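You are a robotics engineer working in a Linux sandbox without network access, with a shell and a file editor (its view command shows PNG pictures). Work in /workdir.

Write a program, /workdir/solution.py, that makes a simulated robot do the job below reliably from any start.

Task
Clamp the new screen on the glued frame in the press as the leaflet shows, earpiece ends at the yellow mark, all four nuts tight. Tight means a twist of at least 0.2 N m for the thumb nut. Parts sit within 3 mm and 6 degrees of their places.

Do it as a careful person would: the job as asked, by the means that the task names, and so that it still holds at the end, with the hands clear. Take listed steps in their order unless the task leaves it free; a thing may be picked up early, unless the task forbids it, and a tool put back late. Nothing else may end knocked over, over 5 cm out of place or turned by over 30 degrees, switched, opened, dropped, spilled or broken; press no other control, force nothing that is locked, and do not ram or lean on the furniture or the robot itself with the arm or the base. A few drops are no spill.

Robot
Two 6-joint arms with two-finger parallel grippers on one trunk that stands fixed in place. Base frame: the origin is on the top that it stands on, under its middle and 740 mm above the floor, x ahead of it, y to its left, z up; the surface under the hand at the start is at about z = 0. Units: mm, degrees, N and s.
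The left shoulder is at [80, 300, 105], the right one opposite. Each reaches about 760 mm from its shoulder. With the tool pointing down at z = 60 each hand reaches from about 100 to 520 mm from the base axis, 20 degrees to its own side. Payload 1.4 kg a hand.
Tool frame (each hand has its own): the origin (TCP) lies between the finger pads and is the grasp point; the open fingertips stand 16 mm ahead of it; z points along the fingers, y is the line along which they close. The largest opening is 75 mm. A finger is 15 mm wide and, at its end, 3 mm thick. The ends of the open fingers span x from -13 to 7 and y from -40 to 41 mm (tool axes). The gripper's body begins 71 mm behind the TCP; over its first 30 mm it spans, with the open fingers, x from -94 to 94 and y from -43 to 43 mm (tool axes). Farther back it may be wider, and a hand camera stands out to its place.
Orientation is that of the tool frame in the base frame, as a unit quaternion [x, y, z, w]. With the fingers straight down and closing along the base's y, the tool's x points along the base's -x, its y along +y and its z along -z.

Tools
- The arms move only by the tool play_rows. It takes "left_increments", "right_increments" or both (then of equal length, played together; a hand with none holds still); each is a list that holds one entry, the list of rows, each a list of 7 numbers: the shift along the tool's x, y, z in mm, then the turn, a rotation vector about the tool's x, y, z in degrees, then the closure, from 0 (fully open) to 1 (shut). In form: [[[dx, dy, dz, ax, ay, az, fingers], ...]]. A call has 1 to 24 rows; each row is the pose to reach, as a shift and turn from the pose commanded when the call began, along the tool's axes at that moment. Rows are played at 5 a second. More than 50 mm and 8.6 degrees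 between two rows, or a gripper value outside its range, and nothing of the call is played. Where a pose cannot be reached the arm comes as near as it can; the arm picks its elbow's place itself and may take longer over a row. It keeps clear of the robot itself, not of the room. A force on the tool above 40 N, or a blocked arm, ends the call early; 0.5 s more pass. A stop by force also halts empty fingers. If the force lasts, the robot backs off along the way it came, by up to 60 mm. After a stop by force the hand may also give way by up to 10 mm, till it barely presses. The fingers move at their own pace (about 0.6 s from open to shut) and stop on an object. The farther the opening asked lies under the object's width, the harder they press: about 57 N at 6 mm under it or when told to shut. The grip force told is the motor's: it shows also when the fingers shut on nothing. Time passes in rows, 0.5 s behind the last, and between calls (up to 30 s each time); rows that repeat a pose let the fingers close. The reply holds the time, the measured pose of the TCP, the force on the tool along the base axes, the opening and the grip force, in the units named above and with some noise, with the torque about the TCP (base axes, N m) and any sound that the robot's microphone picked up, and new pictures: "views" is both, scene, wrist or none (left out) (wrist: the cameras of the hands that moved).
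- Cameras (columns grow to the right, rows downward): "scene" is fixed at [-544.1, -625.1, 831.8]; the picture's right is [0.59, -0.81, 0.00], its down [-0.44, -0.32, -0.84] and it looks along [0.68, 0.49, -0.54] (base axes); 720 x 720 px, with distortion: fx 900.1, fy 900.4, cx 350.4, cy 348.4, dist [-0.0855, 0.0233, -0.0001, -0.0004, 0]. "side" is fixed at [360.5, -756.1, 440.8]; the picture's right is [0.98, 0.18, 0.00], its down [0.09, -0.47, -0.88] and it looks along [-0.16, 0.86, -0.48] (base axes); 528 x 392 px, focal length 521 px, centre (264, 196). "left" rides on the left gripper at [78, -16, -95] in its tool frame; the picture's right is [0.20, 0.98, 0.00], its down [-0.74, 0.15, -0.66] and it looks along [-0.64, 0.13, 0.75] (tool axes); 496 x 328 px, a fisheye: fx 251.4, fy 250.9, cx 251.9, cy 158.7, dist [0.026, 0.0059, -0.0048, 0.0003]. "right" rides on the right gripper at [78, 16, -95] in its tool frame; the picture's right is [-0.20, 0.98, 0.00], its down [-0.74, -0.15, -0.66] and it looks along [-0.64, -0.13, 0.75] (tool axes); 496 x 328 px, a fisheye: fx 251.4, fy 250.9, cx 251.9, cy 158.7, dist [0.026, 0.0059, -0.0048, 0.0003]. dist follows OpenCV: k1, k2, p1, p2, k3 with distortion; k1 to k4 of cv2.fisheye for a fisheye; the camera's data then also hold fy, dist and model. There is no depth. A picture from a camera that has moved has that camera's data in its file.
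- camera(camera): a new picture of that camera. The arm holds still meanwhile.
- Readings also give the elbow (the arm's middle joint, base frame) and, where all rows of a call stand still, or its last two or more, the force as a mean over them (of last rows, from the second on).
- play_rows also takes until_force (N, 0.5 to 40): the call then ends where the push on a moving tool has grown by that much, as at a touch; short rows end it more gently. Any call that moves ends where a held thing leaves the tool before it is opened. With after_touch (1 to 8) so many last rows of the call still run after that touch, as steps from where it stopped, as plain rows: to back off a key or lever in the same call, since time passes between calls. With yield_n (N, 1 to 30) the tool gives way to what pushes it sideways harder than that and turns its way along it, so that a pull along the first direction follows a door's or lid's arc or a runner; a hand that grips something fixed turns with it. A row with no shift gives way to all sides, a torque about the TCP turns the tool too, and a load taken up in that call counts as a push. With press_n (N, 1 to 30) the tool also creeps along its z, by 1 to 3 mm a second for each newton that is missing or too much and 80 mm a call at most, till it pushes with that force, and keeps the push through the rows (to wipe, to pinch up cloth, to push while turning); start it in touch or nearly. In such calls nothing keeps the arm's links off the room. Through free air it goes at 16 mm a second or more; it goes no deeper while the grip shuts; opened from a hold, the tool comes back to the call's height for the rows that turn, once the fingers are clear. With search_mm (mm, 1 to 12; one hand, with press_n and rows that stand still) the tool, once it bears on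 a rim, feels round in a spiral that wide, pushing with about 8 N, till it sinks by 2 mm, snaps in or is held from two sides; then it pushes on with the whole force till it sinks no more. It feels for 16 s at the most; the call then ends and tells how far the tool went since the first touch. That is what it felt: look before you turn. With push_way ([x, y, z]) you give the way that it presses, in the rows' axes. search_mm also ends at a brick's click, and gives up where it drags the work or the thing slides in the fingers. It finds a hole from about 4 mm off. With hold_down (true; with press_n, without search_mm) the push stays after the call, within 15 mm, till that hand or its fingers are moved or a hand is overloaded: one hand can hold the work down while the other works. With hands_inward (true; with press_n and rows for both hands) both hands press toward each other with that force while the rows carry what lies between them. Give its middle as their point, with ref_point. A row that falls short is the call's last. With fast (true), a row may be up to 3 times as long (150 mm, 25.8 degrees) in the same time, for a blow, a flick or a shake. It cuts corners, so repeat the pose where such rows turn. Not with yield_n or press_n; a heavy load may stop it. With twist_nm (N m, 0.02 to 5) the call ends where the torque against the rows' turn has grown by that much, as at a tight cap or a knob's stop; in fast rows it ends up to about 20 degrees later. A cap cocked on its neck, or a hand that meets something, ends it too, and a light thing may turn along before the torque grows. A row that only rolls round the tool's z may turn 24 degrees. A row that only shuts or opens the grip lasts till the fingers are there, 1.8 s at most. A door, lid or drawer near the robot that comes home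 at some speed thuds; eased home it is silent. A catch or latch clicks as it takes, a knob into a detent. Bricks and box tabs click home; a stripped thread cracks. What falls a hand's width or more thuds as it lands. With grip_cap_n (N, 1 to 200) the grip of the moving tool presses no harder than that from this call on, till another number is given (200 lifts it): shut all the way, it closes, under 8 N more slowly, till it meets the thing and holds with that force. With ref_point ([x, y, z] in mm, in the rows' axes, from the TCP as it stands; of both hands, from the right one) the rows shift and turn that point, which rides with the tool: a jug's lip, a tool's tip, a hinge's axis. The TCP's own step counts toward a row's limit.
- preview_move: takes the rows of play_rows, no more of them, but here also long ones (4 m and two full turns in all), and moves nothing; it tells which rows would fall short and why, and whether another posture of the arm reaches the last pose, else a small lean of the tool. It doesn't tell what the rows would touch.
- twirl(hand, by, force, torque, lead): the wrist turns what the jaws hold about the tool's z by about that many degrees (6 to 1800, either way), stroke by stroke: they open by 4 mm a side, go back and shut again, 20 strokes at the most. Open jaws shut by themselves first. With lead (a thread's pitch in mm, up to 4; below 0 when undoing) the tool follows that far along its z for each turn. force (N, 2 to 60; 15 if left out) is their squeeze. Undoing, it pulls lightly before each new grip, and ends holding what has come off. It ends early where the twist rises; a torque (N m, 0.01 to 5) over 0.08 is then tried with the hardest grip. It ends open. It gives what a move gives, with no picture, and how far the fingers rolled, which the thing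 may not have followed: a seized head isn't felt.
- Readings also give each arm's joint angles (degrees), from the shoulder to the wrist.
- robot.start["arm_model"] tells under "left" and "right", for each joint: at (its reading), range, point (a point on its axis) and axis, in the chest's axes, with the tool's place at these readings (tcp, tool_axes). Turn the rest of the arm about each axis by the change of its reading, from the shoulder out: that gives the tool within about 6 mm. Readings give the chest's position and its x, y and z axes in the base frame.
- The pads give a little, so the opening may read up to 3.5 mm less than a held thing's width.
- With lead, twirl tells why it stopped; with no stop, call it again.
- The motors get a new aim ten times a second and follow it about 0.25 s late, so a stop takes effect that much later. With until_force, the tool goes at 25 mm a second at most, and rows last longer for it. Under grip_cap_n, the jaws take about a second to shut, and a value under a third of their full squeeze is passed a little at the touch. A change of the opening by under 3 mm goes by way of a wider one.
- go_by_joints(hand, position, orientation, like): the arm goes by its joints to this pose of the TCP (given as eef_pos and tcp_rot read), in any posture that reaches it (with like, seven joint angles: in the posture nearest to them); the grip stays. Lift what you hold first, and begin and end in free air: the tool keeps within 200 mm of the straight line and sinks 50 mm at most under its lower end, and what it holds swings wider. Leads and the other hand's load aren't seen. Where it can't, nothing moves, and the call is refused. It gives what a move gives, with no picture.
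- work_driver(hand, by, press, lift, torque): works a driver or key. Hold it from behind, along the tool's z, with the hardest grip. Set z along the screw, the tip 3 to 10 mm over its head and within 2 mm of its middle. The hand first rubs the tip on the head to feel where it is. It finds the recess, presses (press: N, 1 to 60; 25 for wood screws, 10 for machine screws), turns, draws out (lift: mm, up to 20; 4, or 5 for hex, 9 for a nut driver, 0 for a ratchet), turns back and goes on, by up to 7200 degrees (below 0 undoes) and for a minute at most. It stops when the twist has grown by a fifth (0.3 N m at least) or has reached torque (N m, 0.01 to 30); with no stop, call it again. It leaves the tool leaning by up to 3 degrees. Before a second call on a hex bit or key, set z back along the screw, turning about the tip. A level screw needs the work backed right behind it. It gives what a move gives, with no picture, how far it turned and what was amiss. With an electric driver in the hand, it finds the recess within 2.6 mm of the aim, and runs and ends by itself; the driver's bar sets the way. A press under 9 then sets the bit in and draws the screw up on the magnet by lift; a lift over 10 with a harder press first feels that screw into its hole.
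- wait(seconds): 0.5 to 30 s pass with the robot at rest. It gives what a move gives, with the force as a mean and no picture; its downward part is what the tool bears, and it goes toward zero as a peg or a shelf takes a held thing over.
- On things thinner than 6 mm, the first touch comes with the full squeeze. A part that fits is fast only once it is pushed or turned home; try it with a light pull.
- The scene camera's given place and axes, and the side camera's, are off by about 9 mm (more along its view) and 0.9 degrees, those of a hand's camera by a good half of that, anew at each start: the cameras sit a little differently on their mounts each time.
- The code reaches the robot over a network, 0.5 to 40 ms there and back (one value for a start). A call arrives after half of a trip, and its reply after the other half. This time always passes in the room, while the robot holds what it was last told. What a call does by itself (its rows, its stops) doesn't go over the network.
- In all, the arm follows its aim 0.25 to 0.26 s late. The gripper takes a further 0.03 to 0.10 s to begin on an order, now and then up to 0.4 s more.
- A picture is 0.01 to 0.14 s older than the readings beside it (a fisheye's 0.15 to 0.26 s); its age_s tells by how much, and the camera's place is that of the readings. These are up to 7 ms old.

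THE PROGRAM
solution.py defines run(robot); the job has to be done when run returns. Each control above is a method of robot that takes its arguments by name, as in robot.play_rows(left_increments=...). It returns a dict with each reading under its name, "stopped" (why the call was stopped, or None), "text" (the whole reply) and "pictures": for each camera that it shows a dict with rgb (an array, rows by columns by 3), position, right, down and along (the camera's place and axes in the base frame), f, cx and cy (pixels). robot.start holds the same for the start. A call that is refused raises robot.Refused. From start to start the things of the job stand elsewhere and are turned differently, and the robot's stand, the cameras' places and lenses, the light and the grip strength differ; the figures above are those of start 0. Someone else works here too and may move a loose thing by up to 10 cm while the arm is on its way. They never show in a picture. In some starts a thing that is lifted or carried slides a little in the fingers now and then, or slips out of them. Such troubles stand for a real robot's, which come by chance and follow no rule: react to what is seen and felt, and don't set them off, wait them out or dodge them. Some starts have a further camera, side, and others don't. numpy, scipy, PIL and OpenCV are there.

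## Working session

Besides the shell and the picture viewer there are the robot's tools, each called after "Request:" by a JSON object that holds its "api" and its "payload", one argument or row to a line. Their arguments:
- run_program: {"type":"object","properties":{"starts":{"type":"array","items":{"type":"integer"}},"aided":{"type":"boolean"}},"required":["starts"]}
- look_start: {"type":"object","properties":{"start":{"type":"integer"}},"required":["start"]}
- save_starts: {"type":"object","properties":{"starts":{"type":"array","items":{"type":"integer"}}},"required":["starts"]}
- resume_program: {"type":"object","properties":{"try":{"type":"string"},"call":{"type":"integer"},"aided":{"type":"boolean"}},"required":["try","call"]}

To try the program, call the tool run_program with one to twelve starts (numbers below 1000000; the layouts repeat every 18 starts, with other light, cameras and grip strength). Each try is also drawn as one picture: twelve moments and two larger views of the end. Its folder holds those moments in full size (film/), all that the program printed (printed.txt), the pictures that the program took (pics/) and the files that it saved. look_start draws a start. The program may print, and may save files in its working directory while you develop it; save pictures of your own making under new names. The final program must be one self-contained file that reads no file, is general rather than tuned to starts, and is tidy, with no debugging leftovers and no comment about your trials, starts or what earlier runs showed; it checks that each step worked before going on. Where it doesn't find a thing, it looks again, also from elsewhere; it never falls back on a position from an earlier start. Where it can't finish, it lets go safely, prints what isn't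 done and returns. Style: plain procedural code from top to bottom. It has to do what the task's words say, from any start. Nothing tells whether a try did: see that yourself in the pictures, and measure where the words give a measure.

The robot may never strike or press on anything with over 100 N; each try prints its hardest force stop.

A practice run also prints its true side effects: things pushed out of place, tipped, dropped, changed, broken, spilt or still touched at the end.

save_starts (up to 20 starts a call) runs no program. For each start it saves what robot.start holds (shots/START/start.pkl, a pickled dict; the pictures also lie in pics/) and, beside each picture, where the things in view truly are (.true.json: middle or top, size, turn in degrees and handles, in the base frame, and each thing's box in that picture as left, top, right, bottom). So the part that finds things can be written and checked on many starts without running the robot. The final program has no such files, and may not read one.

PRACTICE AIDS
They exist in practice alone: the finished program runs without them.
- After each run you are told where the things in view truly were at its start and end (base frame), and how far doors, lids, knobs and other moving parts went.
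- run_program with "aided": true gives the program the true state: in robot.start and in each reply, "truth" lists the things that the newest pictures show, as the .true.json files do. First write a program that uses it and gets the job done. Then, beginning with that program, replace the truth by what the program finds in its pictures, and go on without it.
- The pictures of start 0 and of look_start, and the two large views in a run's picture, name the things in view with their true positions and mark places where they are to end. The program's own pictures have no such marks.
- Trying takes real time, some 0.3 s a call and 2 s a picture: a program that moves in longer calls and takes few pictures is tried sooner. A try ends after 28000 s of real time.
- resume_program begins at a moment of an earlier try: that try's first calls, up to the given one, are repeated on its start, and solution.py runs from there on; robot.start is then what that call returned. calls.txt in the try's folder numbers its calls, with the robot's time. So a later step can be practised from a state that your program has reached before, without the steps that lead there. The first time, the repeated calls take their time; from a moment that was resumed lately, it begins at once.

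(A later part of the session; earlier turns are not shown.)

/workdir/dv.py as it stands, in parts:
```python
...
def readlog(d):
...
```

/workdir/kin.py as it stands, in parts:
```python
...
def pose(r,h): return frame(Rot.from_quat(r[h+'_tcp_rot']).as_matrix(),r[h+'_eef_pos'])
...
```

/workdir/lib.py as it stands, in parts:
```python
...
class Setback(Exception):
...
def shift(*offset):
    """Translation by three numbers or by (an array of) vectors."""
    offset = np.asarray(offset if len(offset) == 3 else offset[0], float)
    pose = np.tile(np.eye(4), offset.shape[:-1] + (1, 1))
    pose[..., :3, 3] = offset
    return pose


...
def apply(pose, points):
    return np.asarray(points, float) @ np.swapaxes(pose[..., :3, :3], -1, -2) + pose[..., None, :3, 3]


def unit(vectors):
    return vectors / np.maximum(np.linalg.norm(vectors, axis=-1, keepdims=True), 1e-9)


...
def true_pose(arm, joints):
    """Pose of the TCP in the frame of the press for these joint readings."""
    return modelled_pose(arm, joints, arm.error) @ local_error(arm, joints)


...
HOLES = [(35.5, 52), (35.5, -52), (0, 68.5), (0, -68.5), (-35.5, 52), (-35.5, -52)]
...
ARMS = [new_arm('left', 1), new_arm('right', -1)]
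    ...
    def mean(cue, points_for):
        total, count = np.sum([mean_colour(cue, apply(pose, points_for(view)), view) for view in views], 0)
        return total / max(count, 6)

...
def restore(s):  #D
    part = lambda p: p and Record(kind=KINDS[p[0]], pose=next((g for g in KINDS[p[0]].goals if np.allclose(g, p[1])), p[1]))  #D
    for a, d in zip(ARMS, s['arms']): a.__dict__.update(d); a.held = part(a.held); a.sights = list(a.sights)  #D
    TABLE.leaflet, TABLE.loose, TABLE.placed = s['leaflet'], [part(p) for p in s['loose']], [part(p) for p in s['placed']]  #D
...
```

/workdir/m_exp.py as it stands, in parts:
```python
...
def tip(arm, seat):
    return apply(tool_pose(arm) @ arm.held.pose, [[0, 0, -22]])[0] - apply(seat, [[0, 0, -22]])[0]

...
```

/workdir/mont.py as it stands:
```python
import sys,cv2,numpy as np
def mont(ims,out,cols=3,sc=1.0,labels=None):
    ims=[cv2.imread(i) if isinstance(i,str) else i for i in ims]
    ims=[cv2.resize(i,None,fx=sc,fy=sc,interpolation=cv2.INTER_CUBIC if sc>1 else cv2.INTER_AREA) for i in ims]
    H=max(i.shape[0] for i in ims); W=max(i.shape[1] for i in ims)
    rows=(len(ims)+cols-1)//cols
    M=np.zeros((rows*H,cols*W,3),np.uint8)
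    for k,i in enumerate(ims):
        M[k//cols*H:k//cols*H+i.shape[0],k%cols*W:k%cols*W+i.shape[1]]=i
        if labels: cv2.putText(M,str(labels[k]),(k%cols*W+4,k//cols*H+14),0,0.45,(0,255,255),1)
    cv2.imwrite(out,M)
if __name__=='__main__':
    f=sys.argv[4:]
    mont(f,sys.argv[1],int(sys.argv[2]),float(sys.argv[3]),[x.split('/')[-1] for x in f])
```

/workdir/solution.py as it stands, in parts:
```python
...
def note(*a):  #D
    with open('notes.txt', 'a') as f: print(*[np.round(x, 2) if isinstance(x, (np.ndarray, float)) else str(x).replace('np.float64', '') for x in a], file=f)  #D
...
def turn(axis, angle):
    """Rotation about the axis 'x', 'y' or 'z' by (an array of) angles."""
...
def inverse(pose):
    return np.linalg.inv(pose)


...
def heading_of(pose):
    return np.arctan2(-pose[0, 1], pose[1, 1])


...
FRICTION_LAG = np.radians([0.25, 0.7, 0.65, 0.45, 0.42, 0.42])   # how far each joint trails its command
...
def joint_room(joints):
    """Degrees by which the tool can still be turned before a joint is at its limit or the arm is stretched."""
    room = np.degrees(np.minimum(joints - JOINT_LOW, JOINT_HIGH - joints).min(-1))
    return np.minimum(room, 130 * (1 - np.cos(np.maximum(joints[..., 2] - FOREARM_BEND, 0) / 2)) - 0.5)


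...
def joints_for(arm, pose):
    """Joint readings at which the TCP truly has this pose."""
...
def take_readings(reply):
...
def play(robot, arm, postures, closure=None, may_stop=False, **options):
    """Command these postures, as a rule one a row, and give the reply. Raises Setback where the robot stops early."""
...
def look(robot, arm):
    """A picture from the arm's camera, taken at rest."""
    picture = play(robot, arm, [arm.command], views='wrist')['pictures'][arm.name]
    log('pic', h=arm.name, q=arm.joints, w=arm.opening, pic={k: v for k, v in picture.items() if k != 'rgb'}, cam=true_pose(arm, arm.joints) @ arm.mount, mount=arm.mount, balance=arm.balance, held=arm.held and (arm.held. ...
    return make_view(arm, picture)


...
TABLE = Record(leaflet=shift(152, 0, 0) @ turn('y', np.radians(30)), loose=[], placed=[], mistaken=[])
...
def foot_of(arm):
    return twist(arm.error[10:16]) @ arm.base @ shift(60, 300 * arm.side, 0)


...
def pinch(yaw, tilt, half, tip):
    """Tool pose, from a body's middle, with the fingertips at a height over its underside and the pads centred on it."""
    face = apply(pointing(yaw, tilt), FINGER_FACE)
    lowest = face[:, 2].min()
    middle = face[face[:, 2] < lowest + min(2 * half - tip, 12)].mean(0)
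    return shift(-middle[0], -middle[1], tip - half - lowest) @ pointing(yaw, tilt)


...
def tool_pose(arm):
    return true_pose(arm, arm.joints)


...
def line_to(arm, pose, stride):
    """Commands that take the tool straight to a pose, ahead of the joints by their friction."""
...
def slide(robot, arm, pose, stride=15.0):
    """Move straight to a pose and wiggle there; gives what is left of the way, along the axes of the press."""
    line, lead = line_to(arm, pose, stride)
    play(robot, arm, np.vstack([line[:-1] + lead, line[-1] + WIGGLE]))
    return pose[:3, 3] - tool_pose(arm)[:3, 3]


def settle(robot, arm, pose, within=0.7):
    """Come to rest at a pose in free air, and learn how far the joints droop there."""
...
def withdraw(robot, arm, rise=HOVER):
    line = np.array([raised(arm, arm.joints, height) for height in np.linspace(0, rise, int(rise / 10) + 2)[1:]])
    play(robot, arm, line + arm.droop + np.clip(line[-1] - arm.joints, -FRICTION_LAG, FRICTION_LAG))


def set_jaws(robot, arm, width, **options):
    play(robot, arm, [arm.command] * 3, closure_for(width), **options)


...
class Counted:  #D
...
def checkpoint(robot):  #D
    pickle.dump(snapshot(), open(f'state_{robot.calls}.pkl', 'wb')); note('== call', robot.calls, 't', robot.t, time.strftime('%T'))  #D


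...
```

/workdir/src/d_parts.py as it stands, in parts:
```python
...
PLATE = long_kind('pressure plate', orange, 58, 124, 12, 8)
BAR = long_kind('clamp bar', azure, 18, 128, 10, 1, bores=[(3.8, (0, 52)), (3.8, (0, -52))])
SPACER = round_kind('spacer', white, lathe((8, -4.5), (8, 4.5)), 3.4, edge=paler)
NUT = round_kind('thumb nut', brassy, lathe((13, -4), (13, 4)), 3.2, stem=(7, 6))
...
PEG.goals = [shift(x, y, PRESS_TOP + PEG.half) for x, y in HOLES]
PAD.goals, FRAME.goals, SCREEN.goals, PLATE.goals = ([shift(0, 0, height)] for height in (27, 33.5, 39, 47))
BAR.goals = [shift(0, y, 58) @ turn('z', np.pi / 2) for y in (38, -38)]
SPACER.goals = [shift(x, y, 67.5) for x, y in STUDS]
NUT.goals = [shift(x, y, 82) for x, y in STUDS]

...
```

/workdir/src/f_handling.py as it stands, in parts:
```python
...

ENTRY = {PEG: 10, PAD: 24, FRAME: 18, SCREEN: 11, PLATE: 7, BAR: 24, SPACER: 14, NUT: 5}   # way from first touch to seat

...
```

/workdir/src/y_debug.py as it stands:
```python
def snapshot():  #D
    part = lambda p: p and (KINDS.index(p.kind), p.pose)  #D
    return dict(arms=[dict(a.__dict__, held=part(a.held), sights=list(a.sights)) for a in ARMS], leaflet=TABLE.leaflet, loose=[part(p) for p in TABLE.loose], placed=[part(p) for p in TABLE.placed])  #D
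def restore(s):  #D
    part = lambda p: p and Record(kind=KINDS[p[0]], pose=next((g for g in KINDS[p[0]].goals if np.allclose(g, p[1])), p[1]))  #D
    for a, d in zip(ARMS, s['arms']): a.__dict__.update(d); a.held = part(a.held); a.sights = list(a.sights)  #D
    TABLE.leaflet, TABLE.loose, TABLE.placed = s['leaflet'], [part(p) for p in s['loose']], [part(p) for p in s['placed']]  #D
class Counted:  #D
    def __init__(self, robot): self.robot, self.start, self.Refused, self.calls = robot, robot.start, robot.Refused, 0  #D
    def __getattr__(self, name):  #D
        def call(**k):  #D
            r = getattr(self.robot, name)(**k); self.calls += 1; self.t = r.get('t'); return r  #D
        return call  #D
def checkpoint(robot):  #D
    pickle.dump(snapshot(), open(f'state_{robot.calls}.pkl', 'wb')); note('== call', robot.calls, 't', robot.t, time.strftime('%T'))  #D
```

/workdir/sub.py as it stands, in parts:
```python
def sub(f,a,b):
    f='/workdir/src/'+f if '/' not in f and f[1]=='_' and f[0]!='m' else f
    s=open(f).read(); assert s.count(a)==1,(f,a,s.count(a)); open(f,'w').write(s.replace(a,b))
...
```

```bash
cd /workdir && cat > t46.py <<'E'
from dv import *
import sys
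np.set_printoptions(precision=1)
for d in sys.argv[1:]:
    L,P=readlog(d); print('##',d)
    for peg in (0,1):
        pk=[e for e in L if e['tag']=='poke' and e['peg']==peg]
        print('flat:',' '.join(f"{e['cmd']-e['want']}->{e['p']-[*e['want'],0]}" for e in pk[:5]))
        for i in range(5,len(pk),5): print('   ',' '.join(f"({e['want'][0]:4.1f},{e['want'][1]:4.1f})->({e['p'][0]:4.1f},{e['p'][1]:4.1f},{e['p'][2]:4.1f}){'*' if e['p'][2]<8.7 else ' '}" for e in pk[i:i+5]))
        for e in L:
            if e['tag']=='drag' and e['peg']==peg: print('  drag',e['d'],e['p'],e['F'],e['lag'])
        for e in L:
            if e['tag']=='tilt' and e['peg']==peg: print('  tilt',e['off'],e['u'][:2],*e['ps'])
E
python3 t46.py 011_start3 011_start8
```

```text
## 011_start3
flat: [0. 0.]->[-2.  -1.3  9.4] [1.2 0.8]->[0.3 0.4 9.7] [1.  0.5]->[-0.1  0.3  9.7] [1.1 0.3]->[-0.9  0.3  9.6] [1.6 0.2]->[ 0.5 -0.3  9.2]
    ( 0.0, 0.0)->( 0.2, 1.3, 9.5)  ( 0.0,-0.8)->( 0.5,-0.7, 3.8)* ( 0.0, 0.8)->(-0.1, 0.8, 9.5)  ( 0.0,-1.6)->( 0.5,-1.4, 3.5)* ( 0.0, 1.6)->( 0.3,-0.0, 3.3)*
    (-0.8, 0.0)->(-1.3,-0.9, 9.6)  (-0.8,-0.8)->(-0.8,-0.5, 9.6)  (-0.8, 0.8)->( 0.1,-0.7, 4.9)* (-0.8,-1.6)->( 0.2,-1.2, 4.3)* (-0.8, 1.6)->(-0.4, 1.6, 9.3) 
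    ( 0.8, 0.0)->( 1.6, 0.3, 9.5)  ( 0.8,-0.8)->( 0.8,-0.7, 4.0)* ( 0.8, 0.8)->( 0.1, 0.9, 9.5)  ( 0.8,-1.6)->( 2.2,-1.5, 9.5)  ( 0.8, 1.6)->(-0.3, 0.6, 9.5) 
    (-1.6, 0.0)->(-2.1,-0.5, 9.6)  (-1.6,-0.8)->(-1.5,-1.3, 9.4)  (-1.6, 0.8)->(-2.1, 1.2, 9.5)  (-1.6,-1.6)->(-2.0,-1.7, 9.7)  (-1.6, 1.6)->(-0.4, 1.4, 9.4) 
    ( 1.6, 0.0)->( 1.9, 1.3, 9.3)  ( 1.6,-0.8)->( 1.9,-0.4, 9.3)  ( 1.6, 0.8)->( 1.5, 1.1, 9.4)  ( 1.6,-1.6)->( 1.8,-2.3, 9.6)  ( 1.6, 1.6)->( 1.9, 2.1, 9.6) 
  drag [4. 0.] [-0.7  7.5  9.3] [-1.1  1.4  6.7] [ 0.1  1.5  0.9 -2.   0.3  0.1]
  drag [8. 0.] [-0.5  8.3  9.4] [-1.6  0.6  6.3] [ 0.2  2.   0.4 -2.2  0.3  0.3]
  drag [12.  0.] [-0.1  8.3  9.2] [-2.2  0.1  7.3] [ 0.2  2.   0.2 -2.7  0.   0.4]
  drag [0. 0.] [-0.7  7.   9.4] [ 0.8 -0.1  9.1] [-0.3  0.9  1.7 -1.9 -0.1 -0.4]
  drag [0. 4.] [-0.4  8.2  9.2] [-0.3 -0.2  8.8] [ 0.2  0.8  1.8 -1.8  0.   0.3]
  drag [0. 8.] [0.  8.9 9.3] [ 0.  -0.3  7.1] [ 0.4  0.9  1.7 -1.4 -0.4  0.5]
  drag [ 0. 12.] [0.  9.4 9.4] [ 1.6 -0.1  7. ] [ 0.5  0.9  1.8 -1.2 -1.1  0.8]
  drag [0. 0.] [-0.8  7.1  9.4] [-0.1  2.1  6.5] [-0.5  1.7  0.8 -1.  -0.4 -0.4]
  tilt [0. 0.] [0.9 0.5] [-2.5 -0.1 14.9] [-2.8 -0.3  9.6] [-1.6  1.5  9.4] [-1.   1.2  9.1] [-1.6  0.3  8.9]
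  tilt [1.1 1.1] [0.9 0.5] [-1.7  0.9 15.5] [-1.5  0.6  9.6] [-0.6  1.7  5.4] [1.1 1.3 0. ] [ 0.7  0.5 -0.2]
  tilt [0.  1.6] [0.9 0.5] [-2.9  1.7 15.1] [-3.4  1.4  9.9] [-2.6  2.5  9.6] [-2.   2.3  9.2] [-2.2  1.2  9.1]
  tilt [-1.1  1.1] [0.9 0.5] [-4.   0.4 15.2] [-3.6  0.6  9.8] [-2.8  2.   9.7] [-1.9  1.   9.1] [-2.2  0.7  9.1]
  tilt [-1.6  0. ] [0.9 0.5] [-4.  -0.7 14.7] [-4.5 -0.6  9.8] [-4.2  0.7  9.7] [-3.4  0.7  9.1] [-3.9 -0.7  8.9]
  tilt [-1.1 -1.1] [0.9 0.5] [-3.4 -2.3 15.1] [-3.6 -2.1  9.7] [-2.8 -0.5  9.5] [-1.9 -0.7  9.4] [-2.3 -1.6  9.4]
  tilt [-0.  -1.6] [0.9 0.5] [-1.9 -3.2 15.3] [-2.5 -2.8  9.7] [-2.2 -1.2  9.7] [-1.6 -1.7  9.2] [-2.  -2.7  9.1]
  tilt [ 1.1 -1.1] [0.9 0.5] [-1.5 -1.7 14.7] [-1.9 -1.1  9.5] [-0.2  1.3  5.9] [1.5 0.8 0.2] [ 0.7  0.2 -0.2]
  tilt [ 1.6 -0. ] [0.9 0.5] [-1.7  0.2 14.8] [-1.  -0.2  9.2] [-0.2  1.6  4.9] [ 1.5  1.3 -0. ] [ 0.9  0.2 -0.2]
flat: [0. 0.]->[-1.2  0.8 10.1] [ 0.7 -0.5]->[0.2 1.  9.8] [ 0.6 -1.1]->[-0.4  0.3  9.9] [ 0.8 -1.3]->[-0.  -0.5  9.7] [ 0.8 -1. ]->[-0.1  0.1  9.8]
    ( 0.0, 0.0)->( 0.8,-0.8,10.0)  ( 0.0,-0.8)->( 1.0,-0.3, 8.7)  ( 0.0, 0.8)->(-0.2, 0.1, 7.6)* ( 0.0,-1.6)->(-0.0,-2.1, 9.6)  ( 0.0, 1.6)->(-0.1, 0.9, 8.1)*
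    (-0.8, 0.0)->(-0.0, 0.0, 7.4)* (-0.8,-0.8)->(-1.2,-0.2, 9.8)  (-0.8, 0.8)->(-0.7, 0.5, 9.8)  (-0.8,-1.6)->(-1.4,-1.0, 9.7)  (-0.8, 1.6)->(-1.3, 1.2, 9.9) 
    ( 0.8, 0.0)->( 0.7,-0.0, 8.3)* ( 0.8,-0.8)->( 1.5,-0.4, 8.8)  ( 0.8, 0.8)->( 1.2,-0.3, 7.8)* ( 0.8,-1.6)->( 0.7,-1.6, 9.4)  ( 0.8, 1.6)->( 2.0, 0.8, 9.6) 
    (-1.6, 0.0)->(-1.5, 0.1, 9.8)  (-1.6,-0.8)->(-2.4,-0.9, 9.8)  (-1.6, 0.8)->(-0.3, 1.2, 9.3)  (-1.6,-1.6)->(-3.1,-1.8, 9.9)  (-1.6, 1.6)->(-1.0, 1.7,10.0) 
    ( 1.6, 0.0)->( 0.5, 0.7, 8.5)* ( 1.6,-0.8)->( 1.2, 0.0, 9.0)  ( 1.6, 0.8)->( 1.4,-0.0, 9.0)  ( 1.6,-1.6)->( 1.6,-0.6, 8.9)  ( 1.6, 1.6)->( 1.7, 1.0, 9.9) 
  drag [ 4. -0.] [ 0.6 -7.3  9.8] [-0.3 -1.3  3.5] [-0.1  1.2  0.6 -1.3  0.4  0. ]
  drag [ 8. -0.] [ 0.8 -7.3  9.7] [-1.5 -1.4  2.4] [-0.4  1.7 -0.1 -1.1  0.2 -0.4]
  drag [12. -0.] [ 5.  -6.3  9.6] [-2.4 -1.6  2.2] [-0.4  1.6 -0.1 -1.   0.4 -0.6]
  drag [ 0. -0.] [ 2.8 -5.   9.9] [ 1.1 -0.3  5.8] [ 0.3  0.8  1.3 -0.6  0.4  0.4]
  drag [ 0. -4.] [ 3.2 -5.4  9.9] [1.2 0.9 5.4] [ 0.1  0.7  1.3 -0.   0.5  0.1]
  drag [ 0. -8.] [ 4.3 -6.6  9.8] [0.7 1.5 4.7] [-0.   0.5  1.7  0.2  0.4 -0.2]
  drag [  0. -12.] [ 4.7 -7.2  9.6] [1.  1.9 4.6] [-0.3  0.5  1.6  0.9  0.3 -0.5]
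  drag [ 0. -0.] [ 2.7 -5.3  9.6] [-1.8 -1.2  1.4] [0.3 1.5 0.1 0.4 0.4 0.3]
  tilt [0. 0.] [-0.5 -0.9] [ 1.4  2.8 14.4] [ 1.1  2.8 10.3] [ 1.8 -1.   9.8] [-4.  -5.9  9.4] [-2.5 -3.1  9.6]
  tilt [1.1 1.1] [-0.5 -0.9] [ 2.9  4.8 14.6] [ 2.7  4.5 10. ] [2.2 0.  9.5] [-2.7 -4.8  9.4] [-2.  -2.6  9.6]
  tilt [0.  1.6] [-0.5 -0.9] [ 1.4  4.8 14.7] [ 1.3  4.6 10. ] [-1.8 -0.4 10.5] [-5.4 -4.9  9.4] [-2.4 -1.4  9.5]
  tilt [-1.1  1.1] [-0.5 -0.9] [-0.   4.6 15.1] [-0.   4.  10.1] [-3.2 -1.8 10.6] [-6.9 -4.7  9.7] [-4.7 -1.8  9.5]
  tilt [-1.6  0. ] [-0.5 -0.9] [-0.8  3.6 15.1] [-0.7  2.4 10.3] [-2.8 -1.4 10.2] [-7.1 -5.2  9.4] [-5.1 -2.5  9.7]
  tilt [-1.1 -1.1] [-0.5 -0.9] [-1.1  2.1 14.8] [-0.3  1.3 10.3] [-1.2 -0.5 10.4] [-5.9 -4.9  9.4] [-5.8 -3.9  9.3]
  tilt [-0.  -1.6] [-0.5 -0.9] [-0.3  1.2 14.5] [ 0.4  0.4 10.2] [-1.2 -1.9 10.2] [-5.8 -6.4  9.1] [-4.1 -4.1  9.1]
  tilt [ 1.1 -1.1] [-0.5 -0.9] [ 2.1  2.8 15.2] [2.  1.6 9.3] [ 2.4 -0.5  8.3] [-4.9 -6.9  9.2] [-1.8 -2.8  9.1]
  tilt [ 1.6 -0. ] [-0.5 -0.9] [ 1.8  3.2 14.7] [1.6 2.5 9.7] [1.5 0.6 9.8] [-3.2 -5.7  9.1] [-2.4 -3.3  8.9]
## 011_start8
flat: [0. 0.]->[-1.5 -2.   9. ] [0.9 1.2]->[-0.1  0.4  9.2] [0.9 1. ]->[-0.1 -0.1  9. ] [1. 1.]->[-0.8  0.3  9.2] [1.4 0.8]->[ 0.1 -0.   9.1]
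    ( 0.0, 0.0)->(-0.0, 2.1, 9.3)  ( 0.0,-0.8)->( 0.7,-1.5, 5.7)* ( 0.0, 0.8)->(-0.7, 0.9, 9.2)  ( 0.0,-1.6)->( 0.9,-0.9, 6.9)* ( 0.0, 1.6)->( 0.6, 0.5, 9.0) 
    (-0.8, 0.0)->(-0.6, 0.2, 9.0)  (-0.8,-0.8)->(-0.2,-1.4, 5.0)* (-0.8, 0.8)->(-0.7, 0.3, 9.1)  (-0.8,-1.6)->(-0.4,-0.6, 9.0)  (-0.8, 1.6)->(-0.6, 0.4, 9.3) 
    ( 0.8, 0.0)->( 0.3,-0.0, 9.1)  ( 0.8,-0.8)->( 0.7,-1.2, 5.5)* ( 0.8, 0.8)->(-0.4, 0.6, 8.8)  ( 0.8,-1.6)->( 2.2,-0.7, 9.3)  ( 0.8, 1.6)->( 0.7, 0.3, 9.2) 
    (-1.6, 0.0)->(-1.0, 1.0, 9.3)  (-1.6,-0.8)->(-1.5,-0.3, 9.2)  (-1.6, 0.8)->(-1.7, 0.9, 9.1)  (-1.6,-1.6)->(-1.5,-1.6, 9.2)  (-1.6, 1.6)->(-2.0, 0.9, 9.4) 
    ( 1.6, 0.0)->( 1.4,-0.2, 9.0)  ( 1.6,-0.8)->( 1.6,-0.3, 9.1)  ( 1.6, 0.8)->( 1.3, 0.2, 8.9)  ( 1.6,-1.6)->( 1.7,-0.4, 9.0)  ( 1.6, 1.6)->( 1.2, 2.0, 9.0) 
  drag [4. 0.] [-0.9  7.9  9. ] [-1.4  0.2  5.8] [ 0.1  1.7  0.4 -1.5  0.5  0.1]
  drag [8. 0.] [-0.4  8.3  8.8] [-1.1  0.5  5.5] [ 0.2  1.9 -0.1 -1.7  0.6  0.2]
  drag [12.  0.] [-0.2  8.4  8.9] [-0.8 -0.5  6.2] [ 0.4  1.8 -0.  -2.5  0.5  0.5]
  drag [0. 0.] [-1.   7.1  9. ] [ 1.4 -0.4  7. ] [-0.   1.2  1.1 -1.3  0.5 -0.1]
  drag [0. 4.] [-0.5  8.5  9. ] [ 0.7 -1.5  6. ] [ 0.3  1.1  1.2 -1.2  0.5  0.4]
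  drag [0. 8.] [-0.3  9.2  9. ] [ 0.3 -0.9  7.2] [ 0.5  1.1  1.3 -1.   0.   0.6]
  drag [ 0. 12.] [0.1 9.8 9.2] [ 0.9 -1.1  6.5] [ 0.6  1.1  1.3 -0.7 -0.6  0.9]
  drag [0. 0.] [-0.9  7.   9. ] [-0.9  1.4  5.3] [-0.3  2.  -0.  -0.2 -0.1 -0.1]
  tilt [0. 0.] [-0.5  0.9] [ 0.7 -1.3 13.8] [-0.4 -1.  10.4] [1.1 1.3 7. ] [-0.4  1.4  5.7] [0.  0.5 2.9]
  tilt [1.1 1.1] [-0.5  0.9] [ 2.  -0.3 13.9] [ 0.9 -0.5  7.6] [1.4 1.  6.6] [-0.2  1.5  6.2] [0.2 0.8 1.7]
  tilt [0.  1.6] [-0.5  0.9] [ 0.1  1.2 13.5] [ 1.5 -0.2  9. ] [1.3 1.  6.1] [-0.6  1.3  6.1] [-0.   0.4  2. ]
  tilt [-1.1  1.1] [-0.5  0.9] [-0.2  0.  13.6] [-0.3 -0.9 10.3] [1.  1.5 8.6] [-0.4  1.   6.4] [-0.1  0.5  2.6]
  tilt [-1.6  0. ] [-0.5  0.9] [-1.3 -1.1 14.2] [-1.8 -1.2 10.5] [-1.7  0.  10.6] [-4.1  3.   9.1] [-4.   2.4  9.3]
  tilt [-1.1 -1.1] [-0.5  0.9] [-0.5 -2.8 14.1] [-1.5 -2.3 10.6] [-1.6 -0.9 10.5] [-4.1  3.2  9.3] [-4.2  3.2  9.4]
  tilt [-0.  -1.6] [-0.5  0.9] [ 0.7 -3.5 14.3] [-1.  -2.9 10.5] [-1.2 -1.5 10.7] [-3.2  1.2  9.4] [-3.1  0.6  9.5]
  tilt [ 1.1 -1.1] [-0.5  0.9] [ 1.4 -2.5 14. ] [ 0.8 -2.3 10.2] [1.  1.1 8.1] [-0.3  0.8  5.5] [ 0.2 -0.1  1.7]
  tilt [ 1.6 -0. ] [-0.5  0.9] [ 2.  -1.4 13.5] [ 1.7 -1.   9.8] [1.  1.  7.1] [-0.3  1.2  6.2] [0.1 0.1 3.1]
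flat: [0. 0.]->[-2.3  0.4  9.4] [ 1.4 -0.3]->[-0.6  1.1  9.3] [ 1.8 -0.9]->[1.  0.3 9.5] [ 1.2 -1.1]->[-0.3  0.   9.6] [ 1.3 -1.1]->[-0.1 -0.2  9.4]
    ( 0.0, 0.0)->( 1.1,-0.5, 9.8)  ( 0.0,-0.8)->(-0.4,-1.5, 9.3)  ( 0.0, 0.8)->( 0.7, 0.8, 7.8)* ( 0.0,-1.6)->(-0.6,-0.2, 9.4)  ( 0.0, 1.6)->( 0.6, 1.0, 6.4)*
    (-0.8, 0.0)->(-0.9,-1.0, 9.2)  (-0.8,-0.8)->(-1.0,-0.6, 9.2)  (-0.8, 0.8)->(-0.7, 0.6,10.1)  (-0.8,-1.6)->(-0.9,-0.8, 9.4)  (-0.8, 1.6)->( 0.3, 1.7,10.1) 
    ( 0.8, 0.0)->( 0.3, 0.3,10.8)  ( 0.8,-0.8)->( 1.2,-0.4, 8.4)* ( 0.8, 0.8)->( 0.7, 0.2, 7.0)* ( 0.8,-1.6)->( 0.4,-1.2, 9.3)  ( 0.8, 1.6)->( 0.7, 0.1, 5.8)*
    (-1.6, 0.0)->(-1.1,-0.9, 9.6)  (-1.6,-0.8)->(-2.0,-1.7, 9.5)  (-1.6, 0.8)->(-1.1, 1.4,10.6)  (-1.6,-1.6)->(-2.8,-1.1, 9.5)  (-1.6, 1.6)->(-1.6, 0.6,10.0) 
    ( 1.6, 0.0)->( 1.8, 0.4, 9.4)  ( 1.6,-0.8)->( 2.0,-0.2, 9.5)  ( 1.6, 0.8)->( 2.4, 0.6, 9.8)  ( 1.6,-1.6)->( 0.7,-1.5, 9.2)  ( 1.6, 1.6)->( 1.4, 0.4, 8.2)*
  drag [ 4. -0.] [-0.9 -8.   9.3] [-1.6 -1.5  2.4] [-0.2  1.6 -0.2 -0.7  0.1  0.1]
  drag [ 8. -0.] [ 0.9 -7.1  9.2] [-1.4 -1.8  2.1] [-0.5  1.7 -0.3 -0.8 -0.  -0.2]
  drag [12. -0.] [ 4.8 -6.8  9.1] [-2.5 -1.3  1.2] [-0.4  1.8 -0.7 -0.5  0.2 -0.2]
  drag [ 0. -0.] [ 2.9 -4.9  9.5] [2.  1.  4.6] [ 0.2  0.6  1.4 -0.5  0.2  0.4]
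  drag [ 0. -4.] [ 3.3 -5.6  9.4] [1.6 1.5 4. ] [0.  0.8 1.2 0.4 0.2 0. ]
  drag [ 0. -8.] [ 4.4 -6.7  9.3] [1.8 1.4 3.4] [-0.2  0.7  1.3  0.9  0.2 -0.1]
  drag [  0. -12.] [ 4.6 -7.5  9.3] [0.5 1.6 3.6] [-0.4  0.7  1.3  1.4  0.1 -0.4]
  drag [ 0. -0.] [ 2.6 -5.6  9.2] [-0.9 -2.3  1.8] [ 0.3  1.5 -0.2  0.9  0.3  0.3]
  tilt [0. 0.] [-0.5 -0.9] [ 0.1  2.5 13.8] [-0.7  1.3 10.2] [-0.9 -0.3 10.2] [-6.  -6.4  9.3] [-4.3 -4.5  9. ]
  tilt [1.1 1.1] [-0.5 -0.9] [ 1.2  3.3 13.8] [1.3 2.6 9.9] [ 1.1 -1.2 10. ] [-4.7 -6.1  9.2] [-2.8 -3.3  8.9]
  tilt [0.  1.6] [-0.5 -0.9] [ 0.1  4.3 13.7] [ 0.   2.9 10. ] [-2.3  0.3 10.3] [-5.3 -5.7  9.2] [-2.7 -1.9  9.3]
  tilt [-1.1  1.1] [-0.5 -0.9] [-1.3  3.2 14.1] [-1.1  2.6  9.9] [-1.2  2.  10.1] [-5.5 -3.7  8.9] [-5.2 -2.8  8.9]
  tilt [-1.6  0. ] [-0.5 -0.9] [-2.2  2.  14.4] [-1.8  1.9  9.9] [-2.3  0.5 10.2] [-5.6 -3.9  9.2] [-6.4 -2.9  8.8]
  tilt [-1.1 -1.1] [-0.5 -0.9] [-0.9  0.9 13.7] [-1.4  0.5  9.9] [-2.4 -1.4 10.3] [-6.1 -7.1  9.1] [-4.9 -5.4  8.9]
  tilt [-0.  -1.6] [-0.5 -0.9] [ 0.3  0.8 13.3] [ 0.2 -0.  10. ] [-2.  -3.2 10.6] [-5.7 -8.3  9.1] [-2.9 -5.5  9. ]
  tilt [ 1.1 -1.1] [-0.5 -0.9] [ 1.3  0.9 13.5] [1.9 0.9 9. ] [ 2.3 -0.9  7.4] [-3.1 -7.8  9.5] [-1.8 -5.5  9. ]
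  tilt [ 1.6 -0. ] [-0.5 -0.9] [ 1.3  2.2 14.7] [2.  1.6 9.3] [ 2.2 -0.8  7.5] [-2.2 -6.7  9.1] [-1.  -4.5  8.8]
```

```bash
cd /workdir && cat > t47.py <<'E'
from dv import *
np.set_printoptions(precision=2)
for d in ('011_start3','011_start8'):
    L,P=readlog(d)
    for peg in (0,1):
        idx=[i for i,e in enumerate(L) if e['tag']=='poke' and e['peg']==peg and e['p'][2]<8.5]
        p=np.mean([L[i]['p'] for i in idx],0); T=L[idx[0]-1]['T']; h=L[idx[0]-1]['h']
        arm=[a for a in ARMS if a.name==h][0]; ray=unit(apply(T,[[0,0,30]])[0]-(T@arm.mount)[:3,3])
        flat=np.median([e['p'][2] for e in L if e['tag']=='poke' and e['peg']==peg and e['p'][2]>8.9])
        r=unit(ray[:2]); print(d,h,'hole',p[:2],'flat',round(flat-10,2),'ray',ray,'along',round(p[:2]@r,2),'across',round(np.cross(r,p[:2]),2),'tilt',np.degrees(np.arccos(-T[2,2])).round(0))
# seated pegs of run 009
for d in ('009_start0','009_start3','009_start7','009_start15','008_start0','008_start3','008_start12'):
    try: L,P=readlog(d)
    except Exception as e: print(d,e); continue
    for k,e in enumerate(P):
        if e.get('held') and e['held'][0]=='stop peg' and 'state' in e:
            restore(e['state']); arm=[a for a in ARMS if a.name==e['h']][0]; T=true_pose(arm,e['q']); tip=apply(T@arm.held.pose,[[0,0,-22]])[0]
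            if tip[2]<17 and min(np.linalg.norm(tip[:2]-np.array(HOLES),axis=1))<4:
                hole=min(HOLES,key=lambda h:np.linalg.norm(tip[:2]-h)); p=tip-[*hole,14]; ray=unit(tip-(T@arm.mount)[:3,3]); r=unit(ray[:2])
                print(d,e['h'],hole,p,'along',round(p[:2]@r,2),'across',round(np.cross(r,p[:2]),2),'tilt',np.degrees(np.arccos(-T[2,2])).round(0))
E
python3 t47.py 2>&1 | grep -v Deprec | grep -v "^  "
```

```text
Traceback (most recent call last):
TypeError: type numpy.ndarray doesn't define __round__ method
```

```bash
cd /workdir && sed -i 's/round(np.cross(r,p\[:2\]),2)/round(float(r[0]*p[1]-r[1]*p[0]),2)/g' t47.py && python3 t47.py 2>&1
```

```text
011_start3 left hole [ 0.39 -0.8 ] flat -0.47 ray [ 0.58  0.22 -0.79] along 0.08 across -0.89 tilt 6.0
011_start3 right hole [0.31 0.14] flat -0.22 ray [ 0.54  0.47 -0.7 ] along 0.32 across -0.09 tilt 14.0
011_start8 left hole [ 0.54 -1.23] flat -0.87 ray [ 0.61 -0.1  -0.79] along 0.73 across -1.13 tilt 6.0
011_start8 right hole [0.86 0.36] flat -0.49 ray [ 0.62  0.37 -0.7 ] along 0.92 across -0.13 tilt 14.0
009_start0 left (0, 68.5) [ 1.02 -0.41 -0.16] along 0.68 across -0.86 tilt 7.0
009_start0 left (-35.5, -52) [ 0.31 -0.83 -0.89] along 0.43 across -0.77 tilt 0.0
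009_start0 left (0, -68.5) [ 0.1  -0.42 -0.5 ] along 0.3 across -0.31 tilt 7.0
009_start3 left (0, 68.5) [ 0.83 -0.6  -0.5 ] along 0.56 across -0.85 tilt 7.0
009_start3 left (0, -68.5) [ 0.87 -1.1  -0.18] along 1.35 across 0.36 tilt 0.0
009_start3 left (-35.5, -52) [ 0.45  0.11 -0.43] along 0.44 across 0.17 tilt 0.0
009_start3 left (35.5, 52) [ 0.98 -0.97 -0.38] along 1.34 across -0.33 tilt 21.0
009_start3 right (35.5, -52) [0.05 1.26 2.93] along 0.65 across 1.08 tilt 22.0
009_start3 left (-35.5, 52) [-0.37 -0.78 -0.26] along 0.86 across -0.06 tilt 35.0
009_start7 right (0, -68.5) [ 0.64  0.8  -0.1 ] along 0.92 across -0.44 tilt 7.0
009_start7 left (0, 68.5) [-0.05 -0.85 -0.1 ] along 0.26 across -0.81 tilt 7.0
009_start15 left (0, 68.5) [ 0.46 -0.06  0.49] along 0.41 across -0.21 tilt 7.0
009_start15 right (0, -68.5) [0.8  0.65 0.2 ] along 1.02 across 0.15 tilt 7.0
009_start15 right (-35.5, -52) [ 0.02 -0.41 -0.66] along -0.33 across 0.25 tilt 7.0
009_start15 left (35.5, 52) [ 1.14 -0.89 -0.27] along 1.44 across -0.17 tilt 7.0
009_start15 right (35.5, -52) [ 0.58  0.59 -0.19] along 0.8 across 0.19 tilt 14.0
009_start15 left (-35.5, 52) [-0.38 -1.97 -0.5 ] along 1.96 across 0.44 tilt 35.0
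008_start3 left (0, 68.5) [ 0.8  -0.55 -0.65] along 0.54 across -0.81 tilt 7.0
008_start3 left (-35.5, 52) [ 2.26  1.05 -1.29] along 2.28 across -1.02 tilt 9.0
008_start3 left (-35.5, 52) [ 0.23  0.36 -1.35] along 0.43 across 0.04 tilt 8.0
008_start3 left (35.5, 52) [ 0.81 -1.08  0.11] along 1.25 across -0.52 tilt 19.0
008_start12 left (0, 68.5) [ 0.23 -0.94  0.6 ] along -0.19 across -0.95 tilt 9.0
008_start12 left (0, 68.5) [ 0.56 -0.16  0.79] along 0.44 across -0.38 tilt 8.0
008_start12 left (-35.5, -52) [ 0.27 -1.39  0.03] along 0.86 across -1.13 tilt 24.0
008_start12 left (-35.5, -52) [0.84 0.66 0.91] along 0.42 across 0.99 tilt 24.0
008_start12 left (35.5, 52) [ 0.53 -0.39  0.77] along 0.65 across -0.1 tilt 19.0
008_start12 right (35.5, -52) [0.25 0.27 1.84] along 0.35 across 0.1 tilt 34.0
```

```bash
cd /workdir && ls runs/009_start15/ && wc -l runs/009_start15/calls.txt && tail -8 runs/009_start15/calls.txt | cut -c1-200; tail -25 runs/009_start15/notes.txt | cut -c1-200; ls runs/009_start15/pics | sort -n | tail -3
```

```text
calls.txt
film
film.png
log.pkl
notes.txt
pics
printed.txt
solution.py
state_115.pkl
state_144.pkl
state_167.pkl
state_194.pkl
state_217.pkl
state_237.pkl
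state_257.pkl
state_284.pkl
state_361.pkl
state_386.pkl
state_408.pkl
state_431.pkl
state_451.pkl
state_473.pkl
state_54.pkl
state_555.pkl
state_605.pkl
state_620.pkl
state_73.pkl
state_94.pkl
620 runs/009_start15/calls.txt
613 1319.9 s play_rows
614 1323.0 s play_rows
615 1323.8 s play_rows
616 1326.4 s play_rows
617 1327.2 s play_rows
618 1329.5 s play_rows
619 1331.6 s play_rows
620 1333.8 s play_rows
  bearings False 0 0 [-0.55  0.43 -0.24] [ 0.04 -0.    0.16]
  bearings True 89 91 [-0.34 -0.13 -0.97] [0.   0.03 0.06]
  bearings True 81 83 [-0.04 -0.06 -0.51] [ 0.09 -0.01 -0.08]
  bearings True 77 83 [ 0.01 -0.01  0.05] [0.13 0.02 0.1 ]
  bearings True 137 138 [-0.64  0.63  0.3 ] [-0.1   0.01 -0.07]
  bearings True 166 176 [ 0.02 -0.16  0.41] [-0.05 -0.14  0.06]
  bearings True 185 212 [-0.21  0.04  0.13] [0.17 0.12 0.14]
== call 605 t 1298.5 21:21:19
thumb nut left [-104.48 -179.77   18.  ] True 0.77 7.0
  travel left 0.25 3
  bearings True 97 99 [-0.36  1.31  0.2 ] [-0.19  0.08 -0.24]
  close fit [ 0.61 -0.77  0.  ] ((0.84), (0.96), (1.0))
  settle [-0.65 -0.74 -2.92] [-0.09 -0.01  0.13 -0.1  -0.04 -0.02]
  settle [ 0.42 -0.57 -0.94] [-0.06  0.21 -0.1   0.03  0.01 -0.03]
  grip 24.8 [ 0.2  0.6 -0.2]
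  goal [-52. -38.  82.] 0.0
  travel left 0.0 1
  held 104 108 0.81 [-0.59  0.04  0.67 -0.01  0.37 -0.  ] slid 0.83 [-1.57  0.21  1.98 -0.01  1.1   0.  ]
  bearings True 221 233 [ 0.97 -0.86  0.51] [ 0.02 -0.11  0.31]
  held 95 107 0.73 [-0.28  0.08  0.27 -0.    0.18 -0.  ] slid 0.74 [-0.95  0.16  1.2  -0.01  0.18 -0.  ]
  bearings True 187 200 [ 0.59 -0.15  0.45] [-0.07 -0.07  0.11]
  settle [-0.26  0.99  2.23] [-0.05 -0.1   0.01  0.02 -0.06 -0.05]
  settle [ 0.54 -0.22  1.83] [-0.03 -0.16 -0.13  0.09 -0.06 -0.02]
  settle [ 0.65 -0.71  1.72] [-0.03 -0.18 -0.31  0.17 -0.06 -0.  ]
== call 620 t 1333.8 21:21:44
674_left.png
676_left.json
676_left.png
```

```bash
cd /workdir && cat build.py sub.py && python3 - <<'E'
from sub import *
sub('d_parts.py',"for height in (27, 33.5, 39, 47))","for height in (27, 33.5, 37, 45))")
sub('d_parts.py',"shift(0, y, 58)","shift(0, y, 56)")
sub('d_parts.py',"shift(x, y, 67.5)","shift(x, y, 65.5)")
sub('d_parts.py',"shift(x, y, 82)","shift(x, y, 80)")
sub('f_handling.py',"SCREEN: 11, PLATE: 7, BAR: 24, SPACER: 14, NUT: 5}","SCREEN: 13, PLATE: 9, BAR: 26, SPACER: 16, NUT: 7}")
sub('y_debug.py',"if np.allclose(g, p[1])","if np.allclose(g, p[1], atol=2.1) and np.allclose(g[:3, :3], p[1][:3, :3])")
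E
```

```text
import sys,glob,re
main=sys.argv[1] if len(sys.argv)>1 else None
lib=''.join(open(f).read() for f in sorted(glob.glob('src/[a-y]_*.py')))
open('lib.py','w').write(lib)
if main=='final':
    s=lib+open('src/z_main.py').read()
    s=''.join(l for l in s.splitlines(True) if not l.rstrip().endswith('#D'))
    open('solution.py','w').write(s)
elif main: open('solution.py','w').write(lib+open(main).read())
def sub(f,a,b):
    f='/workdir/src/'+f if '/' not in f and f[1]=='_' and f[0]!='m' else f
    s=open(f).read(); assert s.count(a)==1,(f,a,s.count(a)); open(f,'w').write(s.replace(a,b))
def redef(f,name,text):
    """replace top-level def `name` by text"""
    import re
    f='/workdir/src/'+f; s=open(f).read()
    m=re.search(r'^def %s\(.*?(?=^\S|\Z)'%name,s,re.S|re.M); assert m,name
    old=m.group(0); tail=old[len(old.rstrip('\n')):]
    open(f,'w').write(s[:m.start()]+(text.strip('\n')+tail if text else '')+s[m.end():])
```

```bash
cd /workdir && python3 - <<'E'
s=open('build.py').read()
s=s.replace("elif main: open('solution.py','w').write(lib+open(main).read())","""elif main:
    import base64
    st=''.join(f"\\nSTATE=pickle.loads(__import__('base64').b64decode({base64.b64encode(open(f,'rb').read())!r}))\\n" for f in sys.argv[2:3])
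    open('solution.py','w').write(lib+st+open(main).read())""")
open('build.py','w').write(s)
E
cat > m_nut.py <<'E'


def span(arm, centre, grasp):
    yaws = np.radians(np.arange(-180, 181, 4.0)) + np.arctan2(*(centre[:2] - foot_of(arm)[:2, 3])[::-1])
    ok = joint_room(joints_for(arm, shift(centre) @ turn('z', yaws) @ grasp)) > 4
    runs = np.split(yaws, np.flatnonzero(np.diff(ok)) + 1); oks = np.split(ok, np.flatnonzero(np.diff(ok)) + 1)
    return max((r for r, o in zip(runs, oks) if o[0]), key=len)

def swing(robot, arm, centre, grasp, a, b, **k):
    yaws = np.linspace(a, b, int(abs(b - a) / 0.135) + 2)
    line = joints_for(arm, shift(centre) @ turn('z', yaws) @ grasp)
    lead = FRICTION_LAG * np.tanh(np.diff(line, axis=0) / 0.002)
    return play(robot, arm, line[1:] + lead + arm.droop, **k)

def state(arm, tag, grasp, stud):
    T = tool_pose(arm) @ inverse(grasp)
    note(tag, 'p', T[:3, 3] - [*stud, 0], 'tilt', np.degrees(T[:2, 2]), 'yaw', np.degrees(heading_of(T)), 'F', arm.force, 'M', arm.torque, 'lag', np.degrees(arm.command - arm.joints), arm.opening)

def run(robot):
    import traceback
    start = robot.start; robot = Counted(robot)
    try:
        restore(STATE); take_readings(start); arm = ARMS[0]; stud = (-52, -38)
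        note([(p.kind.name, p.pose[:3, 3]) for p in TABLE.placed if p.kind is SPACER])
        grasp = inverse(arm.held.pose); note(grasp)
        T = tool_pose(arm) @ arm.held.pose; yaw = heading_of(T)
        c = lambda h: np.array([*stud, h], float)
        at = lambda h: shift(c(h)) @ turn('z', yaw) @ grasp
        settle(robot, arm, at(91)); state(arm, 'hover', grasp, stud); look(robot, arm)
        for h in (87, 84, 81, 78):
            line, lead = line_to(arm, at(h), 1.5); play(robot, arm, line + lead); state(arm, f'down {h}', grasp, stud)
        slide(robot, arm, at(79), 2); state(arm, 'wiggled', grasp, stud); look(robot, arm)
        h = (tool_pose(arm) @ arm.held.pose)[2, 3]
        yaws = span(arm, c(h), grasp); note(np.degrees(yaws[[0, -1]]), np.degrees(yaw))
        swing(robot, arm, c(h - 3), grasp, yaw, yaws[-1]); state(arm, 'back', grasp, stud)
        for stroke in range(14):
            marks = np.linspace(yaws[-1], yaws[0], 7 if stroke < 2 else 4); tight = False
            for a, b in zip(marks, marks[1:]):
                r = swing(robot, arm, c(h - (3 if stroke < 2 else 0.5)), grasp, a, b, may_stop=True, twist_nm=0.3); state(arm, f's{stroke}', grasp, stud)
                if r['stopped']: tight = True; break
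            look(robot, arm)
            if tight: break
            h = (tool_pose(arm) @ inverse(grasp))[2, 3]; yaw = b
            if stroke < 3:
                line, lead = line_to(arm, at(h + 4), 2); play(robot, arm, line + lead); state(arm, 'pull', grasp, stud)
                slide(robot, arm, at(h - 1), 2); state(arm, 'again', grasp, stud)
            set_jaws(robot, arm, 40)
            if stroke == 0: grasp = pinch(0, 15, 4, -3); yaws = span(arm, c(h), grasp); note(np.degrees(yaws[[0, -1]]))
            swing(robot, arm, c(h), grasp, yaw, yaws[-1]); yaw = yaws[-1]
            slide(robot, arm, at(h)); state(arm, 'open', grasp, stud); look(robot, arm)
            set_jaws(robot, arm, 0); state(arm, 'shut', grasp, stud)
        checkpoint(robot)
        set_jaws(robot, arm, 40); withdraw(robot, arm); look(robot, arm)
    except Exception:
        note(traceback.format_exc()); print(traceback.format_exc()[-300:])
E
python3 build.py m_nut.py runs/009_start15/state_620.pkl && python3 -c "import solution"
```

```text
(no output)
```

Request:
{"api": "resume_program", "payload": {
  "try": "009_start15",
  "call": 620,
  "aided": true
}}

```text
start 15: the program ran to its end; ended at 1666 s after 165 calls; force stops 0; side effects: none; picture: runs/012_start15/film.png
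truly, at the start (base frame, mm): bed pad middle [430.0, 305.0, 18.0], turned -90.0 degrees; glued frame middle [340.0, 305.0, 19.0], turned -90.0 degrees; new screen middle [250.0, 305.0, 17.0], turned -90.0 degrees; pressure plate middle [476.0, -189.0, 14.0], turned 2.0 degrees; stop peg middle [155.0, 144.0, 17.0], turned -120.0 degrees; stop peg middle [355.0, -336.0, 17.0], turned 166.0 degrees; stop peg middle [245.0, -133.0, 25.0], turned 159.0 degrees; stop peg middle [301.0, -87.0, 25.0], turned -110.0 degrees; stop peg middle [470.0, 103.0, 25.0], turned -157.0 degrees; stop peg middle [354.0, -278.0, 25.0], turned -134.0 degrees; clamp bar middle [340.0, 405.0, 13.0], turned -90.0 degrees; clamp bar middle [340.0, 455.0, 13.0], turned -90.0 degrees; nylon spacer middle [145.0, -100.0, 5.0], turned 74.0 degrees; nylon spacer middle [300.0, -26.0, 13.0], turned -123.0 degrees; nylon spacer middle [410.0, -23.0, 13.0], turned 5.0 degrees; nylon spacer middle [155.0, -196.0, 5.0], turned -173.0 degrees
truly, at the end (base frame, mm): bed pad middle [340.0, 100.0, 27.0], turned 90.0 degrees; glued frame middle [340.0, 101.0, 33.0], turned -90.0 degrees; new screen middle [339.0, 102.0, 37.0], turned -90.0 degrees; pressure plate middle [339.0, 99.0, 45.0], turned 90.0 degrees; stop peg middle [341.0, 169.0, 31.0], turned -124.0 degrees; stop peg middle [304.0, 48.0, 31.0], turned -60.0 degrees; stop peg middle [340.0, 31.0, 31.0], turned -168.0 degrees; stop peg middle [376.0, 152.0, 31.0], turned -9.0 degrees; stop peg middle [304.0, 152.0, 31.0], turned 101.0 degrees; stop peg middle [375.0, 48.0, 31.0], turned -101.0 degrees; clamp bar middle [339.0, 62.0, 56.0], turned -90.0 degrees; clamp bar middle [340.0, 138.0, 56.0], turned -90.0 degrees; nylon spacer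 middle [132.0, 34.0, 5.0], turned -5.0 degrees; nylon spacer middle [287.0, 62.0, 65.0], turned -52.0 degrees; nylon spacer middle [288.0, 138.0, 65.0], turned -66.0 degrees; nylon spacer middle [392.0, 138.0, 65.0], turned -134.0 degrees
```

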